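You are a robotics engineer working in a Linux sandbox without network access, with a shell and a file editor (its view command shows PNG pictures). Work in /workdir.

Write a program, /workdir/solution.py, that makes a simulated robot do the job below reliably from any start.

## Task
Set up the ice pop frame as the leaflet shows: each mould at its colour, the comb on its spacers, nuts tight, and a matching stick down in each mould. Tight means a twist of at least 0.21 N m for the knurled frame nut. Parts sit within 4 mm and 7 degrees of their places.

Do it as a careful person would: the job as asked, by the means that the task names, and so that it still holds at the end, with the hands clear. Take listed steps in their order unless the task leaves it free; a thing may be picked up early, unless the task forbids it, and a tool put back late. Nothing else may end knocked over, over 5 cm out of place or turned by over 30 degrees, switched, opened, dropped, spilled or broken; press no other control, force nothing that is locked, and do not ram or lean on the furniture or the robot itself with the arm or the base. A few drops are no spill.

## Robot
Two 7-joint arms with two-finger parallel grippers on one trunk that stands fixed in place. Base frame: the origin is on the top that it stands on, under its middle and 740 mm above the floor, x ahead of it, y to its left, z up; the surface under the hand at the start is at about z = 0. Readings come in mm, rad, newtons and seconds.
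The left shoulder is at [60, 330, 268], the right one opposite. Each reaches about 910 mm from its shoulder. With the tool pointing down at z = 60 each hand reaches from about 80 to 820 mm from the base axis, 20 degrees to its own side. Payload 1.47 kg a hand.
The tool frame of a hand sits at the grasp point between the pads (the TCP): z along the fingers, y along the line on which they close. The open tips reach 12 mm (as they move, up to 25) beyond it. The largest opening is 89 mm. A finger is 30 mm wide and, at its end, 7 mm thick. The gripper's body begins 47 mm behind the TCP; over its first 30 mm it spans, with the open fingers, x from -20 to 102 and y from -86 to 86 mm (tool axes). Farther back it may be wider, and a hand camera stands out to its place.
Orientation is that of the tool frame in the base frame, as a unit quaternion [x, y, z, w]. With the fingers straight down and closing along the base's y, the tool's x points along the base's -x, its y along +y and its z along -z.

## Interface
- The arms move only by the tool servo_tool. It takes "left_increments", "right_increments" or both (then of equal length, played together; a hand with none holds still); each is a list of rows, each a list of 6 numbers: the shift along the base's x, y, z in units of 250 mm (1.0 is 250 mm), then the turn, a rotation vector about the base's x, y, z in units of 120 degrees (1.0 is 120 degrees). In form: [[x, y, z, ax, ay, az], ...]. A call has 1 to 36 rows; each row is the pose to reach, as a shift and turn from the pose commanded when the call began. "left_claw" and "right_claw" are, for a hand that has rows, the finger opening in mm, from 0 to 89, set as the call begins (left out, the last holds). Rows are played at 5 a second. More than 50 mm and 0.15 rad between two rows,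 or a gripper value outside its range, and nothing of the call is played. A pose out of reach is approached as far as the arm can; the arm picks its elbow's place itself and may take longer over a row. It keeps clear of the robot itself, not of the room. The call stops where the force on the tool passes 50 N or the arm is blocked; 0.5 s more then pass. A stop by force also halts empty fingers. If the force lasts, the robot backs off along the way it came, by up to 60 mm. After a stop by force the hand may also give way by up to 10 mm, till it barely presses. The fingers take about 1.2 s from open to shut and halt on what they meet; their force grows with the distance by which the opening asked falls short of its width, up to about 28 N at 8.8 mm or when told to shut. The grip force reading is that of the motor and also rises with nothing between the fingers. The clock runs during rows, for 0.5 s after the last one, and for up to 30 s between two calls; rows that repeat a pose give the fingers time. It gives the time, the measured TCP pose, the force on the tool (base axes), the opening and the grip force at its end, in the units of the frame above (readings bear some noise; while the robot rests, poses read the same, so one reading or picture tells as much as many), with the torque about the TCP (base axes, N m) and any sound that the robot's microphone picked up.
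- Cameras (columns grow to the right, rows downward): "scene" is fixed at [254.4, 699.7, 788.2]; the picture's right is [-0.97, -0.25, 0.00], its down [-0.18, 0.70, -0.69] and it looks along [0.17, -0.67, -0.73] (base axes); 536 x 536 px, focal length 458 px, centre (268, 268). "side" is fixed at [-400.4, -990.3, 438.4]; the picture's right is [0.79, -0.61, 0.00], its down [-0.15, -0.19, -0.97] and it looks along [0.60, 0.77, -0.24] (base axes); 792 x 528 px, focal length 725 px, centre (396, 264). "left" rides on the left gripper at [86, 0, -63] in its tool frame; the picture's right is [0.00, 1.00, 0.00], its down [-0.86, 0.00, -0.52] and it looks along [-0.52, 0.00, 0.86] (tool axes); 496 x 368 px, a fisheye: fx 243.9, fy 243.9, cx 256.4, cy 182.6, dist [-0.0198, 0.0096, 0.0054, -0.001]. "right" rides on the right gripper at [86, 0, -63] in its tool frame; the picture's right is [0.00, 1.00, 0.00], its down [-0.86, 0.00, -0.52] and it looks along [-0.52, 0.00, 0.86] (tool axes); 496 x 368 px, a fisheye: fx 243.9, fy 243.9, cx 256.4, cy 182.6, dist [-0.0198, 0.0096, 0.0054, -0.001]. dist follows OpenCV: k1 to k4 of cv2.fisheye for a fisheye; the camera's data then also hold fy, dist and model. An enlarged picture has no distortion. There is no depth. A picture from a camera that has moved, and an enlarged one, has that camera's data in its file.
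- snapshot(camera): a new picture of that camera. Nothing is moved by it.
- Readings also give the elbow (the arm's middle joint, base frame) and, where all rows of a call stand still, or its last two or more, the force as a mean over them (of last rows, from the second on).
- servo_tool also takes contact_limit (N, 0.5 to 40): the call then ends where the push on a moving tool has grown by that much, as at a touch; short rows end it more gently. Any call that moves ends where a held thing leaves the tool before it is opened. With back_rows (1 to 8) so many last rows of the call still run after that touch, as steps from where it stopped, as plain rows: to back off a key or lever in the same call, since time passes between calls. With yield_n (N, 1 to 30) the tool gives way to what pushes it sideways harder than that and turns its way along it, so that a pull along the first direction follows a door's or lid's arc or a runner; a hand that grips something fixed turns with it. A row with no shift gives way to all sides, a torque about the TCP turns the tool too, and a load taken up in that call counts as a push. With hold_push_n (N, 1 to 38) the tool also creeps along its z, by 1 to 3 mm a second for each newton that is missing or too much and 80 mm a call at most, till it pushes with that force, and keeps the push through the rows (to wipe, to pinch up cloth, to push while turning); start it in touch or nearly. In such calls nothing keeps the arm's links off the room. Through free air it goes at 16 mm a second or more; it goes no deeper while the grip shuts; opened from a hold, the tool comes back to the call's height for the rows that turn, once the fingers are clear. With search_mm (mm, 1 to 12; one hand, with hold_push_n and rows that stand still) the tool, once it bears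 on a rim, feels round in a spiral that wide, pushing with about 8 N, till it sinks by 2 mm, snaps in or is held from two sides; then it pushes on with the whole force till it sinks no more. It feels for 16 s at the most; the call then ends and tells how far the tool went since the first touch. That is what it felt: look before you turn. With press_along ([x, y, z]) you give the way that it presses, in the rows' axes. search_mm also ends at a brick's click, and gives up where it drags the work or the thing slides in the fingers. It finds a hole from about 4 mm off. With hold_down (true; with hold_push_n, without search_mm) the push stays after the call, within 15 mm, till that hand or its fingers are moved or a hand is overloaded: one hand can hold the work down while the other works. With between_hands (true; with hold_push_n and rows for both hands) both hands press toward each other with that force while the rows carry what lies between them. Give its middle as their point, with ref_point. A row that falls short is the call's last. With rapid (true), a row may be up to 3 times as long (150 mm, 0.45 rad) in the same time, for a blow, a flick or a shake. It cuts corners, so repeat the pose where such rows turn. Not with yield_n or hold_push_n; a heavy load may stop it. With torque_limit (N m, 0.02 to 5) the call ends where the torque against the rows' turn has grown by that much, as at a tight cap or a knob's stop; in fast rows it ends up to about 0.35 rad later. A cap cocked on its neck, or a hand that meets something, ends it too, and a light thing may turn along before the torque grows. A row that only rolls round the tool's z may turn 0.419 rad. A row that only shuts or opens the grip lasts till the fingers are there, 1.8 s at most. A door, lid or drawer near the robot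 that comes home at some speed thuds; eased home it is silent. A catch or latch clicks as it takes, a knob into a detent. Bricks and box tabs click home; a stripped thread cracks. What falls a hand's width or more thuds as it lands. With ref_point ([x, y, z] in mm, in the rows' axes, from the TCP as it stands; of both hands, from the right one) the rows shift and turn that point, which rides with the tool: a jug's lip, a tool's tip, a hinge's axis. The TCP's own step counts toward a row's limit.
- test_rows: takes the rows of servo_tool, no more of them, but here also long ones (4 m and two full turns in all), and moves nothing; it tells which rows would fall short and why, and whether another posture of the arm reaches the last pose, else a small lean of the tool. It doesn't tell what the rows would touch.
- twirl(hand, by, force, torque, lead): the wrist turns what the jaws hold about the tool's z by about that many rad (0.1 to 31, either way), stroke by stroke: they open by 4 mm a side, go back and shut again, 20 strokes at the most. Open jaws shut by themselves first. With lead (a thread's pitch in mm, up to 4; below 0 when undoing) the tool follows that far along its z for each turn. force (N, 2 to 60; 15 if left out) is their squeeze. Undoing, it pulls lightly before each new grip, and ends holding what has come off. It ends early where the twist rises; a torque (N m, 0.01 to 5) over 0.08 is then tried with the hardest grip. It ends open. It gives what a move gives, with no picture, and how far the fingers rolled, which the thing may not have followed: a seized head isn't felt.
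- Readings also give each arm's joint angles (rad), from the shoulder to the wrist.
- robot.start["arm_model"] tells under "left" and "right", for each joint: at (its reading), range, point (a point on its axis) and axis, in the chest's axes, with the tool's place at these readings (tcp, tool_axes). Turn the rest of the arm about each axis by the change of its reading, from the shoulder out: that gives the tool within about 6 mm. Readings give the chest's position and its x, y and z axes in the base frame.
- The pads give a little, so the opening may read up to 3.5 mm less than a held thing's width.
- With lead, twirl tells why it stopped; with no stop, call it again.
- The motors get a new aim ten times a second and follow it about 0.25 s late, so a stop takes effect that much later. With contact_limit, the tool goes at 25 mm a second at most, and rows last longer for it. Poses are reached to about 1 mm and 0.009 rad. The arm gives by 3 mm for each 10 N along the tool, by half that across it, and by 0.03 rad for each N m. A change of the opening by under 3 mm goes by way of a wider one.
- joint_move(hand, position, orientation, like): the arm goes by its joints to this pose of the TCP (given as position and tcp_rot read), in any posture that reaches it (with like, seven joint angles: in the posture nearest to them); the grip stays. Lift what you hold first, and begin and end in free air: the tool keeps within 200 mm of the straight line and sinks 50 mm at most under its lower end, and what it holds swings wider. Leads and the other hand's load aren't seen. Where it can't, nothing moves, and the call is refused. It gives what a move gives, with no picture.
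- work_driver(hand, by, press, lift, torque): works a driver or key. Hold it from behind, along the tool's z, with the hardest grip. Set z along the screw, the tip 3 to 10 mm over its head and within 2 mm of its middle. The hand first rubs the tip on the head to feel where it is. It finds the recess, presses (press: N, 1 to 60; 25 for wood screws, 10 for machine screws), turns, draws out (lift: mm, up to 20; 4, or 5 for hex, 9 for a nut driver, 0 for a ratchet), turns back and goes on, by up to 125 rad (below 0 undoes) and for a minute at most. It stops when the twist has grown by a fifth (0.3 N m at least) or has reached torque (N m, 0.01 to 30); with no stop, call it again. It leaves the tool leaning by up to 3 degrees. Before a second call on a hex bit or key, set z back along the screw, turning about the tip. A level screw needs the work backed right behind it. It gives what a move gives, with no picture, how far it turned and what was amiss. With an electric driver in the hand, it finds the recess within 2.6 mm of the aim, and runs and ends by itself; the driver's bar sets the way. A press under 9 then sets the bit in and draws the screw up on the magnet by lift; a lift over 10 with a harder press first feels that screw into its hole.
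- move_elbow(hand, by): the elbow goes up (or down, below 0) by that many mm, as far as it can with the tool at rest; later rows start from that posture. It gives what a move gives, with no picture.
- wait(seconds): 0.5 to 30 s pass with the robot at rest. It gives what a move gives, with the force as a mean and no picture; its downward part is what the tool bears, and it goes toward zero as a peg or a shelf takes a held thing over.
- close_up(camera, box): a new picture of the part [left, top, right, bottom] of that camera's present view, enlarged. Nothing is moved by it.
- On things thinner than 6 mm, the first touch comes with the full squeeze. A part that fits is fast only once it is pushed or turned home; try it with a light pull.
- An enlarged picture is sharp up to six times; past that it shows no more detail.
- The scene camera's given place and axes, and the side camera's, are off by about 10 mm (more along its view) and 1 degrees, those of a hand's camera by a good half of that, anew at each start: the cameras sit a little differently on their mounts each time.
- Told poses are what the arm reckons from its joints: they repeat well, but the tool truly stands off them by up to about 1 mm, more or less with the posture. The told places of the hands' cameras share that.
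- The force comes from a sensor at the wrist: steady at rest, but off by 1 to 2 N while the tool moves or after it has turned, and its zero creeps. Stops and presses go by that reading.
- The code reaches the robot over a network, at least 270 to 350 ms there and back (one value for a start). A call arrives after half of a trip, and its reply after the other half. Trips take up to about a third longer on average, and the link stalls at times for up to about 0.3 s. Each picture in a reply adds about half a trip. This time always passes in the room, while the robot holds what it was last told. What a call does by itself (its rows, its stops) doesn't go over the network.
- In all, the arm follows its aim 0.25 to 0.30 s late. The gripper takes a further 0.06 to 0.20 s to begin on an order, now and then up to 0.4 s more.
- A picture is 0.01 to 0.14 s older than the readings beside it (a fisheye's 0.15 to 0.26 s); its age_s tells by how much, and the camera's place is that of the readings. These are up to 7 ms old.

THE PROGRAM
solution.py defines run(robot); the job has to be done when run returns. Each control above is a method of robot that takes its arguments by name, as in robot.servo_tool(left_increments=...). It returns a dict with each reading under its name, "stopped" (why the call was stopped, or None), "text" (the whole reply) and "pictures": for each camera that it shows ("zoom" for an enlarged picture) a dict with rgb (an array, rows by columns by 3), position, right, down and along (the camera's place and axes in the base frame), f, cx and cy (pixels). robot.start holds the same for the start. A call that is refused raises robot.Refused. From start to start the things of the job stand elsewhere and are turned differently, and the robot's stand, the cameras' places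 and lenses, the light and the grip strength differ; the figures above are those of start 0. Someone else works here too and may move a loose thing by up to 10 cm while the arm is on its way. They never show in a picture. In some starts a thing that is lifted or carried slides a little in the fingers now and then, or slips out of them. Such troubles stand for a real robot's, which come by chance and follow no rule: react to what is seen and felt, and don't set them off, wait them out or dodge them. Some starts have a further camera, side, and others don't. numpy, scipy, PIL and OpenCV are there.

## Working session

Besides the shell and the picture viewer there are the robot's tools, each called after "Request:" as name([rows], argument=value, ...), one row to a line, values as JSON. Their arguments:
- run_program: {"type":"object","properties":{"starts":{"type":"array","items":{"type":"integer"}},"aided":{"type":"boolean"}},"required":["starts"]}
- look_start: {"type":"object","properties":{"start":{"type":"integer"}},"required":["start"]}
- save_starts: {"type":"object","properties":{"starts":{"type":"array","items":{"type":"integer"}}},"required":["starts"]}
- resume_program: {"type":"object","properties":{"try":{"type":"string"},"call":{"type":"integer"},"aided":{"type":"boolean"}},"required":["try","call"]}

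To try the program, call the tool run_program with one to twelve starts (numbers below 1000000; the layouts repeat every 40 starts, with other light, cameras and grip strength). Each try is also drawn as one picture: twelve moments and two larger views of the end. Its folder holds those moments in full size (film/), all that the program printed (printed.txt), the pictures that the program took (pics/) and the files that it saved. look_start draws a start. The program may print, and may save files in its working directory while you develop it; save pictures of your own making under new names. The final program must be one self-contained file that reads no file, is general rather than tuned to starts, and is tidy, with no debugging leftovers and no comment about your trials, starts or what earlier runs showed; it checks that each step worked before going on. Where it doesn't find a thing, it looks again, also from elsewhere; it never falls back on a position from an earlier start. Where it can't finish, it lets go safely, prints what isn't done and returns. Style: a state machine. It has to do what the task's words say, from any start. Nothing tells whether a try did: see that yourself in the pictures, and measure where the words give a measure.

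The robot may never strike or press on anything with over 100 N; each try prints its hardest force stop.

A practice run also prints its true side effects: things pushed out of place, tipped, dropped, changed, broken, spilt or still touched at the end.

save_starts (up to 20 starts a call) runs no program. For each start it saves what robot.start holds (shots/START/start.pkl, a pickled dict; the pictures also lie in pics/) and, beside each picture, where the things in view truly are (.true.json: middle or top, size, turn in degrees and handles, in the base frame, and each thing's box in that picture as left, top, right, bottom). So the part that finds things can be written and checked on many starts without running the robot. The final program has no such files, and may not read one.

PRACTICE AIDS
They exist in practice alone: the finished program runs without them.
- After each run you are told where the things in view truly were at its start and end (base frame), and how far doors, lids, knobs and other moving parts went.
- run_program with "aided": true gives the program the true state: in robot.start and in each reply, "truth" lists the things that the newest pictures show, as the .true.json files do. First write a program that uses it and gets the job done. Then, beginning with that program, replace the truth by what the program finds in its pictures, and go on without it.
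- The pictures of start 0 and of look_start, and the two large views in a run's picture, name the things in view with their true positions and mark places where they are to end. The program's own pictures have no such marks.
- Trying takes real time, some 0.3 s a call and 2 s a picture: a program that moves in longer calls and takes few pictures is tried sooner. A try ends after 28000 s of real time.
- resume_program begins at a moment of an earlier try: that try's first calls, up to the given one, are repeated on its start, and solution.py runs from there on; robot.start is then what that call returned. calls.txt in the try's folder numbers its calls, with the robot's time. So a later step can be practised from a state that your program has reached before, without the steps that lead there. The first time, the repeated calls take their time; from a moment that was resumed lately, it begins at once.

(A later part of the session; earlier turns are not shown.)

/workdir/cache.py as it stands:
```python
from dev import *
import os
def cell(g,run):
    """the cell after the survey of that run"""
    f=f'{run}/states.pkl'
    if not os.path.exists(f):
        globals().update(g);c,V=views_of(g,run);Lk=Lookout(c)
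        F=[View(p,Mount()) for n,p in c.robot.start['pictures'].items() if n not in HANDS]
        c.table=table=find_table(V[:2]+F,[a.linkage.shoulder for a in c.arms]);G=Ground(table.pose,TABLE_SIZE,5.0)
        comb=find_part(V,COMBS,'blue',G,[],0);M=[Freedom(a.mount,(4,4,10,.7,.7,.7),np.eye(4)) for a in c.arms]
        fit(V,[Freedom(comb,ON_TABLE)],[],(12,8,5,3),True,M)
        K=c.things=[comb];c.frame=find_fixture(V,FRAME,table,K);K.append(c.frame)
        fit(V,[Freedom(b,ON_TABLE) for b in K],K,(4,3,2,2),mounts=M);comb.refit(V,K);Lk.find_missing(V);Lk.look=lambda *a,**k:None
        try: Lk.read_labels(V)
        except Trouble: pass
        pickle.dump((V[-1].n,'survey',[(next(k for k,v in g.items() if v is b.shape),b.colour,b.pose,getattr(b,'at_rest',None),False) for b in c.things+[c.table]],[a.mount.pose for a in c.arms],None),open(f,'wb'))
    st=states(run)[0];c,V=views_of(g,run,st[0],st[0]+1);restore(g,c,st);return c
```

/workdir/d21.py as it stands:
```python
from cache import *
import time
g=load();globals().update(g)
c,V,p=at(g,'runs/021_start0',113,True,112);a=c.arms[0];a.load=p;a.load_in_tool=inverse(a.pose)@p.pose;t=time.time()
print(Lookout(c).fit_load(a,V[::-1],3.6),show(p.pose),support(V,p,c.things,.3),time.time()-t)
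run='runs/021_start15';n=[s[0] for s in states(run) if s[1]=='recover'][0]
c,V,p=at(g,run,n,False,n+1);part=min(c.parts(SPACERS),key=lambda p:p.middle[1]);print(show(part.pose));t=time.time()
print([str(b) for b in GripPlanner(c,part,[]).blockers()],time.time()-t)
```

```bash
cd /workdir && time python3 d21.py; cat exp/trace.py exp/logtail.py exp/res.py; nproc
```

```text
True (297.3 49.5 24.4 | -3.73 -0.68 -98.57) (np.float64(0.9461538461538461), 520) 0.5319831371307373
(196.3 -404.4 0.0 | 0.00 0.00 161.25)
[] 14.788053750991821
def _sh(T): return '(%.1f %.1f %.1f|%.1f %.1f %.1f)'%(*T[:3,3],*Rotation.from_matrix(T[:3,:3]).as_euler('xyz',degrees=True))
def _d(A,B): return '[%.1f %.1f %.1f|%.1f %.1f %.1f]'%(*(B[:3,3]-A[:3,3]),*turn_between(A,B)/DEG)
def _wrap(cls,name,after):
    f=getattr(cls,name)
    @functools.wraps(f)
    def w(s,*a,**k):
        gen=after(s,*a,**k);next(gen);t=time.process_time()
        try: r=f(s,*a,**k)
        except Trouble as e: LOG.note('TROUBLE',name,str(e)[:200]);raise
        try: gen.send((r,time.process_time()-t))
        except StopIteration: pass
        return r
    setattr(cls,name,w)
def _state(name):
    def after(s):
        r,dt=yield
        p=s.transfer;c=s.cell
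        pickle.dump((LOG.n,name,[(next(k for k,v in globals().items() if v is b.shape),b.colour,b.pose,getattr(b,'at_rest',None),bool(getattr(b,'seat',None))) for b in c.things+[c.table]],[a.mount.pose for a in c.arms],c.things.index(p.part) if p and p.part in c.things else None),_SF);_SF.flush()
        if name=='survey':
            LOG.note('survey cpu %.0f'%dt,_sh(c.frame.pose),*[_sh(a.mount.pose) for a in c.arms],'missing',len(s.lookout.missing()[0]),[(k.name,cc) for k,cc in s.lookout.missing()[1]],[str(b)+_sh(b.pose) for b in c.parts() if not b.at_rest])
        elif name=='choose' and r==s.approach: LOG.note('== %s %s %s w%d/%d p%d r%d cost %.1f -> %s cpu %.1f'%(p.part,_sh(p.part.pose),p.arm.hand,p.grip.width,p.grip.opening,p.grip.pitch,p.grip.roll,p.cost,p.seat or _sh(p.goal),dt))
        elif name=='grip': LOG.note('  grip',p.arm.opening,p.arm.reading('wrist_force'))
        elif name in('lower','tighten','feel'): LOG.note(' ',name,_d(p.goal,p.part.pose),p.arm.reading('wrist_force'),p.arm.reading('moment'))
        elif name in('recover','inspect','give_up','finish') or dt>3: LOG.note(' ',name,'cpu %.1f'%dt)
    return after
for _n in 'survey choose approach grip lift carry aim lower feel tighten release check recover inspect finish give_up drag'.split():
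    if hasattr(Job,_n): _wrap(Job,_n,_state(_n))
def _refit(s,views,*a,**k):
    p=s.pose;r,dt=yield
    if len(views)<3: LOG.note('    refit',s,_d(p,s.pose),'%.2f'%r)
_wrap(Part,'refit',_refit)
def _fl(s,arm,view,**k):
    p=arm.load.pose;r,dt=yield
    I=inverse(arm.pose);G=shift(Z*arm.load.kind.grip_height);LOG.note('    load',_d(I@p@G,I@arm.load.pose@G),'%.2f %d'%support(view if isinstance(view,list) else [view],arm.load,s.cell.things,.3))
_wrap(Lookout,'fit_load',_fl)
def _ff(s,views,*a,**k):
    p=s.cell.frame.pose;r,dt=yield
    LOG.note('    frame',r,_d(p,s.cell.frame.pose),'%.2f %d'%support(views,s.cell.frame,s.cell.things,.8))
_wrap(Lookout,'fit_frame',_ff)
def run(robot):
    global _SF
    _SF=open('states.pkl','wb')
    job=Job(Logged(robot))
    try: job.run()
    finally: print('t',LOG.t,'calls',LOG.n)
def _tv(s,*a,**k):
    r,dt=yield
    if dt>2: LOG.note('    travel cpu %.1f'%dt)
_wrap(Arm,'travel',_tv)
def _dt(s,*a,**k):
    r,dt=yield
    LOG.note('    detour',r and len(r),'cpu %.1f'%dt)
_wrap(Arm,'detour',_dt)
import builtins
_np=[0]
def print(*a,**k):
    if 'file' in k: return builtins.print(*a,**k)
    t=' '.join(map(str,a));_np[0]+=1
    if _np[0]<5 or not t.startswith('Trouble'): builtins.print(t[:100])


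# ======== dev only
import pickle, time, traceback
class Logged:
    def __init__(s, robot):
        s.r, s.start, s.Refused, s.n, s.t = robot, robot.start, robot.Refused, 0, 0
        s.f = open('log.pkl', 'wb'); s.txt = open('notes.txt', 'w'); s.put('start', {}, robot.start); globals()['LOG'] = s
    def put(s, name, k, r):
        if isinstance(r, dict):
            s.t = r.get('t', s.t)
            r = dict(r, pictures={c: {a: b for a, b in p.items() if a != 'rgb'} for c, p in r.get('pictures', {}).items()})
        pickle.dump((s.n, name, k, r), s.f); s.f.flush()
    def note(s, *a): print('%3d %5.0f' % (s.n, s.t), *a, file=s.txt, flush=True)
    def __getattr__(s, name):
        def f(**k):
            s.n += 1
            try: r = getattr(s.r, name)(**k)
            except s.r.Refused as e: s.put(name, k, str(e)); s.note('REFUSED', name, e); raise
            s.put(name, k, r)
            if r.get('stopped'): s.note('stopped', name, r['stopped'][:230])
            return r
        return f

_ST=[423, 'choose', [['FRAME', None, [[-0.08841342505228884, 0.9960838650789015, 8.901168432007956e-11, 350.85716765852334], [-0.9960838650789016, -0.08841342505228891, -4.7813540921970615e-11, -18.05740665094798], [-3.975646876425246e-11, -9.289046147149834e-11, 1.0, 0.09263137166528639], [0.0, 0.0, 0.0, 1.0]], None, False], ['COMB', 'blue', [[-0.08500005291960447, 0.9963809467285425, 8.877981943443543e-11, 351.11252211959226], [-0.9963809467285432, -0.08500005291960504, -5.157082086500012e-11, -17.44163616799115], [-4.38378939669534e-11, -9.284204304085203e-11, 1.0, 102.09263137166378], [0.0, 0.0, 0.0, 1.0]], True, True], ['LEAFLET', None, [[0.07427146596301161, 0.9972380605169987, -1.4061609803484728e-12, 505.15991757917567], [-0.9972380605169987, 0.07427146596301161, 4.4415660216077434e-14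, -74.25982562920065], [1.4873062424091625e-13, 1.398978432621466e-12, 1.0, -1.3534771788505027e-10], [0.0, 0.0, 0.0, 1.0]], None, False], ['RACK', 'white', [[-0.00045583627975730303, -0.9999998961066375, -9.608252857073e-13, 358.7575838773346], [0.9999998961066375, -0.0004558362797573047, 1.9348827639465976e-13, 286.1526566960878], [-1.9392623531631186e-13, -9.607369869078805e-13, 0.9999999999999999, 2.4431859952470306e-14], [0.0, 0.0, 0.0, 1.0]], None, False], ['HOLDER', 'white', [[0.19743086880013905, -0.9803168120790452, 5.299057177333361e-12, 359.19172490310586], [0.9803168120790452, 0.19743086880013908, 3.5490718116968486e-12, -357.32930640268006], [-4.525412226624872e-12, 4.494058507890549e-12, 0.9999999999999998, 3.728903481490709e-15], [0.0, 0.0, 0.0, 1.0]], None, False], ['MOULD', 'orange', [[0.08592926616154054, -0.9963012401964331, 8.971060918335993e-11, 360.81164690715855], [0.9963012401964361, 0.08592926616154149, -4.315084375230462e-11, 101.89925578524365], [3.528247233198909e-11, 9.308671152577777e-11, 1.0, 10.092631376457033], [0.0, 0.0, 0.0, 1.0]], True, True], ['SPACER', 'white', [[-0.17240466415308045, -0.9850262086758236, 8.910132504119847e-11, 335.52411208215943], [0.9850262086758245, -0.1724046641530799, -4.7672764661153186e-11, -187.0575951287418], [6.232040665055952e-11, 7.95481334123508e-11, 0.9999999999999999, 80.09263136491239], [0.0, 0.0, 0.0, 1.0]], True, True], ['NUT', 'yellow', [[0.6418199232253818, 0.7668553880302107, 8.901572310533159e-11, 336.91471967641155], [-0.7668553880302117, 0.6418199232253824, -4.7835130542577426e-11, -187.48424983050782], [-9.381469216290565e-11, -3.7560647070266126e-11, 1.0, 114.09263136490615], [0.0, 0.0, 0.0, 1.0]], True, True], ['STICK', 'orange', [[0.18392516497124922, -0.9829402492981445, 2.63197654439003e-12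, 320.4830391871725], [0.9829402492981445, 0.18392516497124925, 1.8631405514562923e-12, -399.2779751396681], [-2.315442558253327e-12, 2.244397247398381e-12, 0.9999999999999998, 4.000000000065827], [0.0, 0.0, 0.0, 1.0]], True, False], ['STICK', 'pink', [[0.19044474584754695, -0.9816979162548237, 3.6511943617365325e-12, 329.84773217969894], [0.9816979162548237, 0.19044474584754695, 2.0594678836739745e-12, -351.9609542062445], [-2.7171261122573844e-12, 3.1921550590706396e-12, 0.9999999999999998, 4.0000000000297815], [0.0, 0.0, 0.0, 1.0]], True, False], ['STICK', 'pink', [[0.16034919194123562, -0.9870603510646107, 3.385426810869361e-12, 388.7671832868054], [0.9870603510646108, 0.16034919194123562, 1.6035729683493995e-12, -363.9467651474655], [-2.125673750595771e-12, 3.0844889467466257e-12, 0.9999999999999998, 3.9999999999701408], [0.0, 0.0, 0.0, 1.0]], True, False], ['STICK', 'green', [[0.18369020207459721, -0.9829841858655679, 2.3637449923875653e-12, 339.1747284283009], [0.982984185865568, 0.18369020207459721, 1.6071168972043464e-12, -304.6785179337543], [-2.0139672900936993e-12, 2.0283123193309403e-12, 0.9999999999999998, 3.999999999993751], [0.0, 0.0, 0.0, 1.0]], True, False], ['STICK', 'green', [[0.009736756960011056, -0.9999525966584123, 2.5832566819023894e-12, 378.9392042810303], [0.9999525966584123, 0.009736756960011056, 2.6894689466404864e-12, -411.12272364932215], [-2.714493999302328e-12, 2.5569475214185536e-12, 0.9999999999999998, 4.0000000000061435], [0.0, 0.0, 0.0, 1.0]], True, False], ['MOULD', 'green', [[-0.08873581993333851, 0.9960551963926332, 8.944462984490586e-11, 344.4361737263916], [-0.996055196392634, -0.08873581993333958, -4.8413890990960326e-11, -90.54936591382634], [-4.02859651312983e-11, -9.338783465923347e-11, 1.0, 10.092631368808048], [0.0, 0.0, 0.0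, 1.0]], True, True], ['MOULD', 'green', [[-0.09076430651713767, 0.9958724017977756, 8.938915276720953e-11, 353.03341692177975], [-0.9958724017977765, -0.09076430651713858, -4.8703401827213e-11, 5.057832777673547], [-4.038902929239417e-11, -9.344072075241652e-11, 1.0, 10.092631372618877], [0.0, 0.0, 0.0, 1.0]], True, True], ['SPACER', 'white', [[-0.5456974696307565, 0.8379822621264696, 8.936005589460775e-11, 366.05791873196097], [-0.83798226212647, -0.5456974696307568, -4.828043563616537e-11, 151.2286638732395], [8.305407716680281e-12, -1.012286533413462e-10, 1.0, 80.09263137842137], [0.0, 0.0, 0.0, 1.0]], True, True], ['MOULD', 'orange', [[0.08901747198972437, -0.9960300646469312, 8.91822858576227e-11, 348.633567056569], [0.9960300646469331, 0.08901747198972547, -4.81854105019695e-11, -42.587483637668896], [4.005533590410459e-11, 9.311758137735823e-11, 1.0, 10.092631370709068], [0.0, 0.0, 0.0, 1.0]], True, True], ['MOULD', 'pink', [[0.08555160156014835, -0.9963337410077537, 8.956519482204454e-11, 339.6294201317181], [0.9963337410077544, 0.08555160156014939, -4.5987761325086124e-11, -137.66042900711585], [3.8156712420635464e-11, 9.317115225409877e-11, 1.0, 10.092631366907568], [0.0, 0.0, 0.0, 1.0]], True, True], ['MOULD', 'pink', [[0.0929542593976916, -0.9956703800253569, 8.924706048387227e-11, 356.82851012970065], [0.9956703800253566, 0.09295425939769265, -4.9076495384788846e-11, 53.12843008775039], [4.0568118399485715e-11, 9.342252390995801e-11, 1.0, 10.092631374538518], [0.0, 0.0, 0.0, 1.0]], True, True], ['NUT', 'yellow', [[0.3595463616518073, -0.9331272227424019, 8.856925398994636e-11, 366.00636521342636], [0.9331272227424023, 0.35954636165180764, -4.809840017367678e-11, 151.34814724470831], [1.3037173546163087e-11, 9.993998677961146e-11, 1.0, 114.09263137842466], [0.0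, 0.0, 0.0, 1.0]], True, True], ['TABLE', None, [[0.9998476951563913, -0.01745240643728351, 0.0, 359.0], [0.01745240643728351, 0.9998476951563913, 0.0, -9.0], [0.0, 0.0, 1.0, 0.0], [0.0, 0.0, 0.0, 1.0]], None, False]], [[[0.9999872364574344, 0.0041871695795116905, 0.0028274605453647906, 2.3216664302632397], [-0.004152255911259378, 0.9999164297476891, -0.012243050742448492, -0.07081824362284302], [-0.002878487983402783, 0.012231154137985872, 0.999921053471414, -5.851028356086828], [0.0, 0.0, 0.0, 1.0]], [[0.9999651210630561, -0.005635941823667283, 0.00616383136593641, 3.1595553929830897], [0.00561595300258336, 0.9999789313824687, 0.0032554359229804582, 1.5670190363660932], [-0.006182048950003435, -0.003220706589569216, 0.9999757043647829, -4.2740720743701885], [0.0, 0.0, 0.0, 1.0]]], 8]
_CUR={'stopped': None, 'text': '0.94 times; it has an f, cx and cy of its own', 't': 997.8, 'left_position': [654.2, 282.9, 198.9], 'left_tcp_rot': [0.486, 0.839, 0.123, -0.211], 'left_wrist_force': [0.3, 0.1, 0.0], 'left_moment': [0.01, 0.03, 0.02], 'left_gripper_width': 41.6, 'left_gripper_force': 0.0, 'left_joint angles': [0.319, 0.799, -0.169, 0.988, -0.25, 1.686, 2.283], 'left_elbow': [296.8, 261.0, 435.1], 'right_position': [-13.9, -623.9, 198.8], 'right_tcp_rot': [0.938, 0.25, 0.233, -0.061], 'right_wrist_force': [1.2, -0.2, 0.5], 'right_moment': [0.03, 0.19, 0.04], 'right_gripper_width': 30.0, 'right_gripper_force': 0.1, 'right_joint angles': [-1.353, -0.258, -0.632, 2.346, 0.152, 1.393, -2.517], 'right_elbow': [21.8, -303.0, 562.1], 'chest position': [0.1, -0.0, 268.2], 'chest axes': [[1.0, -0.0001, 0.0], [0.0001, 1.0, 0.0], [0.0, 0.0, 1.0]], 'pictures': {'scene': {'position': [171.6, -765.0, 646.7], 'right': [0.9765, -0.2157, 0.0], 'down': [-0.1283, -0.5808, -0.8039], 'along': [0.1734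, 0.785, -0.5948], 'f': 595.8, 'cx': 268.0, 'cy': 268.0, 'age_s': 0.042}, 'right': {'position': [266.2, -169.5, 420.1], 'right': [-0.0, 1.0, 0.0008], 'down': [0.8564, -0.0004, 0.5162], 'along': [0.5162, 0.0007, -0.8564], 'f': 243.9, 'cx': 256.4, 'cy': 182.6, 'fy': 243.9, 'dist': [-0.0198, 0.0096, 0.0054, -0.001], 'model': 'fisheye', 'age_s': 0.181}, 'left': {'position': [281.8, 132.4, 372.6], 'right': [0.0031, 1.0, 0.004], 'down': [0.8568, -0.0046, 0.5157], 'along': [0.5157, 0.0018, -0.8568], 'f': 243.9, 'cx': 256.4, 'cy': 182.6, 'fy': 243.9, 'dist': [-0.0198, 0.0096, 0.0054, -0.001], 'model': 'fisheye', 'age_s': 0.204}, 'side': {'position': [227.3, 926.1, 429.2], 'right': [-0.9856, -0.1689, 0.0], 'down': [-0.0583, 0.3404, -0.9385], 'along': [0.1585, -0.925, -0.3454], 'f': 665.5, 'cx': 396.0, 'cy': 264.0, 'age_s': 0.022}}, 'arm_model': {'left': {'at': [1.06936, -0.41993, -0.40701, 2.17922, -0.16825, 1.35734, -2.41449], 'range': [[-3.05433, 3.05433], [-2.02458, 2.05949], [-3.05433, 3.05433], [-0.05236, 3.15905], [-3.05433, 3.05433], [-1.65806, 3.10669], [-3.05433, 3.05433]], 'point': [[60.0, 330.0, 0.0], [60.0, 330.0, 0.0], [2.6, 434.7, 267.6], [42.0, 406.1, 287.2], [311.9, 181.5, 288.3], [311.9, 181.5, 288.3], [368.5, 131.2, 191.1]], 'axis': [[0.0, 0.0, -1.0], [0.8769, 0.4807, 0.0], [0.1959, -0.3574, -0.9132], [0.6315, 0.7584, -0.1614], [-0.7276, 0.6515, 0.2148], [0.6675, 0.7446, 0.0023], [0.0007, -0.0037, 1.0]], 'slides': [False, False, False, False, False, False, False], 'tcp': [368.4, 131.7, 41.3], 'tool_axes': [[-1.0, 0.0038, 0.0007], [0.0038, 1.0, 0.0037], [-0.0007, 0.0037, -1.0]]}, 'right': {'at': [1.1013, -0.5503, -0.43354, 2.12319, -0.22096, 1.52716, -2.40594], 'range': [[-3.05433, 3.05433], [-2.02458, 2.05949], [-3.05433, 3.05433], [-0.05236, 3.15905], [-3.05433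, 3.05433], [-1.65806, 3.10669], [-3.05433, 3.05433]], 'point': [[60.0, -330.0, 0.0], [60.0, -330.0, 0.0], [-9.3, -466.6, 249.8], [28.7, -440.4, 274.7], [296.4, -221.3, 335.4], [296.4, -221.3, 335.4], [352.7, -170.3, 238.4]], 'axis': [[0.0, 0.0, 1.0], [-0.8918, 0.4525, 0.0], [-0.2366, -0.4663, 0.8524], [-0.6472, 0.7299, 0.2197], [0.741, 0.6701, -0.0433], [-0.6707, 0.7417, 0.0007], [-0.0002, 0.0007, -1.0]], 'slides': [False, False, False, False, False, False, False], 'tcp': [352.7, -170.2, 88.6], 'tool_axes': [[-1.0, 0.0005, 0.0002], [0.0005, 1.0, 0.0007], [-0.0002, 0.0007, -1.0]]}}, "right joints allow a turn about the tool's z of": [5.585, -0.524], '0.78 times; it has an f, cx and cy of its own': '', "left joints allow a turn about the tool's z of": [5.585, -0.873], 'every row is in reach': '', '0.94 times; it has an f, cx and cy of its own': '', '2.11 times; it has an f, cx and cy of its own': '', 'left_mean force': [0.19, -0.19, 0.13], 'right_mean force': [0.27, 0.26, -0.15], '1.68 times; it has an f, cx and cy of its own': '', '2.22 times; it has an f, cx and cy of its own': '', '2.13 times; it has an f, cx and cy of its own': '', '2.17 times; it has an f, cx and cy of its own': '', 'stopped in row 1 (left hand)': 'the held thing left the tool; the commanded pose is now the measured one', '2.18 times; it has an f, cx and cy of its own': '', '2.35 times; it has an f, cx and cy of its own': '', '2.34 times; it has an f, cx and cy of its own': '', '2.15 times; it has an f, cx and cy of its own': '', '2.16 times; it has an f, cx and cy of its own': '', '2.20 times; it has an f, cx and cy of its own': '', '2.19 times; it has an f, cx and cy of its own': '', '1.86 times; it has an f, cx and cy of its own': '', '1.27 times; it has an f, cx and cy of its own': '', '3.62 times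; it has an f, cx and cy of its own': '', '1.87 times; it has an f, cx and cy of its own': '', 'left hand would fall short': 'row 9, 10, 11, 12, 13, 14 (row 9: the arm would meet the other arm; short by 22.0 mm and 0.035 rad; another posture of the arm reaches the last pose)', '1.25 times; it has an f, cx and cy of its own': '', '1.88 times; it has an f, cx and cy of its own': '', '0.77 times; it has an f, cx and cy of its own': '', '0.76 times; it has an f, cx and cy of its own': '', '1.69 times; it has an f, cx and cy of its own': '', '1.80 times; it has an f, cx and cy of its own': '', '1.29 times; it has an f, cx and cy of its own': '', '3.49 times; it has an f, cx and cy of its own': '', 'stopped in row 7 (left hand)': "the force on the tool changed by as much as was asked; the commanded pose now lies on the row's line, as far along as the tool got", 'fingers rolled': 6.144, 'strokes': 5, '1.31 times; it has an f, cx and cy of its own': '', '2.00 times; it has an f, cx and cy of its own': '', '3.47 times; it has an f, cx and cy of its own': '', 'stopped in row 8 (right hand)': "the force on the tool changed by as much as was asked; the commanded pose now lies on the row's line, as far along as the tool got", '1.95 times; it has an f, cx and cy of its own': '', '1.24 times; it has an f, cx and cy of its own': '', '2.23 times; it has an f, cx and cy of its own': '', '1.97 times; it has an f, cx and cy of its own': ''}
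def resumed(robot):
    global _SF
    _SF=open('states.pkl','wb')
    r=Logged(robot);r.start=dict(_CUR,**{k:v for k,v in robot.start.items() if k!='pictures'})
    for p in r.start['pictures'].values(): p['rgb']=np.zeros((368,496,3),np.uint8)
    r.f.seek(0);r.f.truncate();r.put('start',{},r.start)
    job=Job(r);c=job.cell;K={k.shape:k for k,_,_ in PARTS}
    for name,col,pose,rest,seat in _ST[2]:
        sh=globals()[name];pose=np.array(pose)
        if sh in K: b=Part(K[sh],col,pose);b.at_rest=rest
        else: b=Body(sh,pose,col)
        if name=='TABLE': c.table=b
        else: c.things.append(b)
        if name=='FRAME': c.frame=b
    for a,m in zip(c.arms,_ST[3]): a.mount.pose=np.array(m)
    job.seats=seats_for(c,'orange pink green orange green pink'.split())
    return job
def run(robot):
    job=resumed(robot);job.survey=job.choose
    try: job.run()
    finally: print('t',LOG.t,'calls',LOG.n)
2
real	0m15.899s
user	0m16.149s
sys	0m0.111s
```

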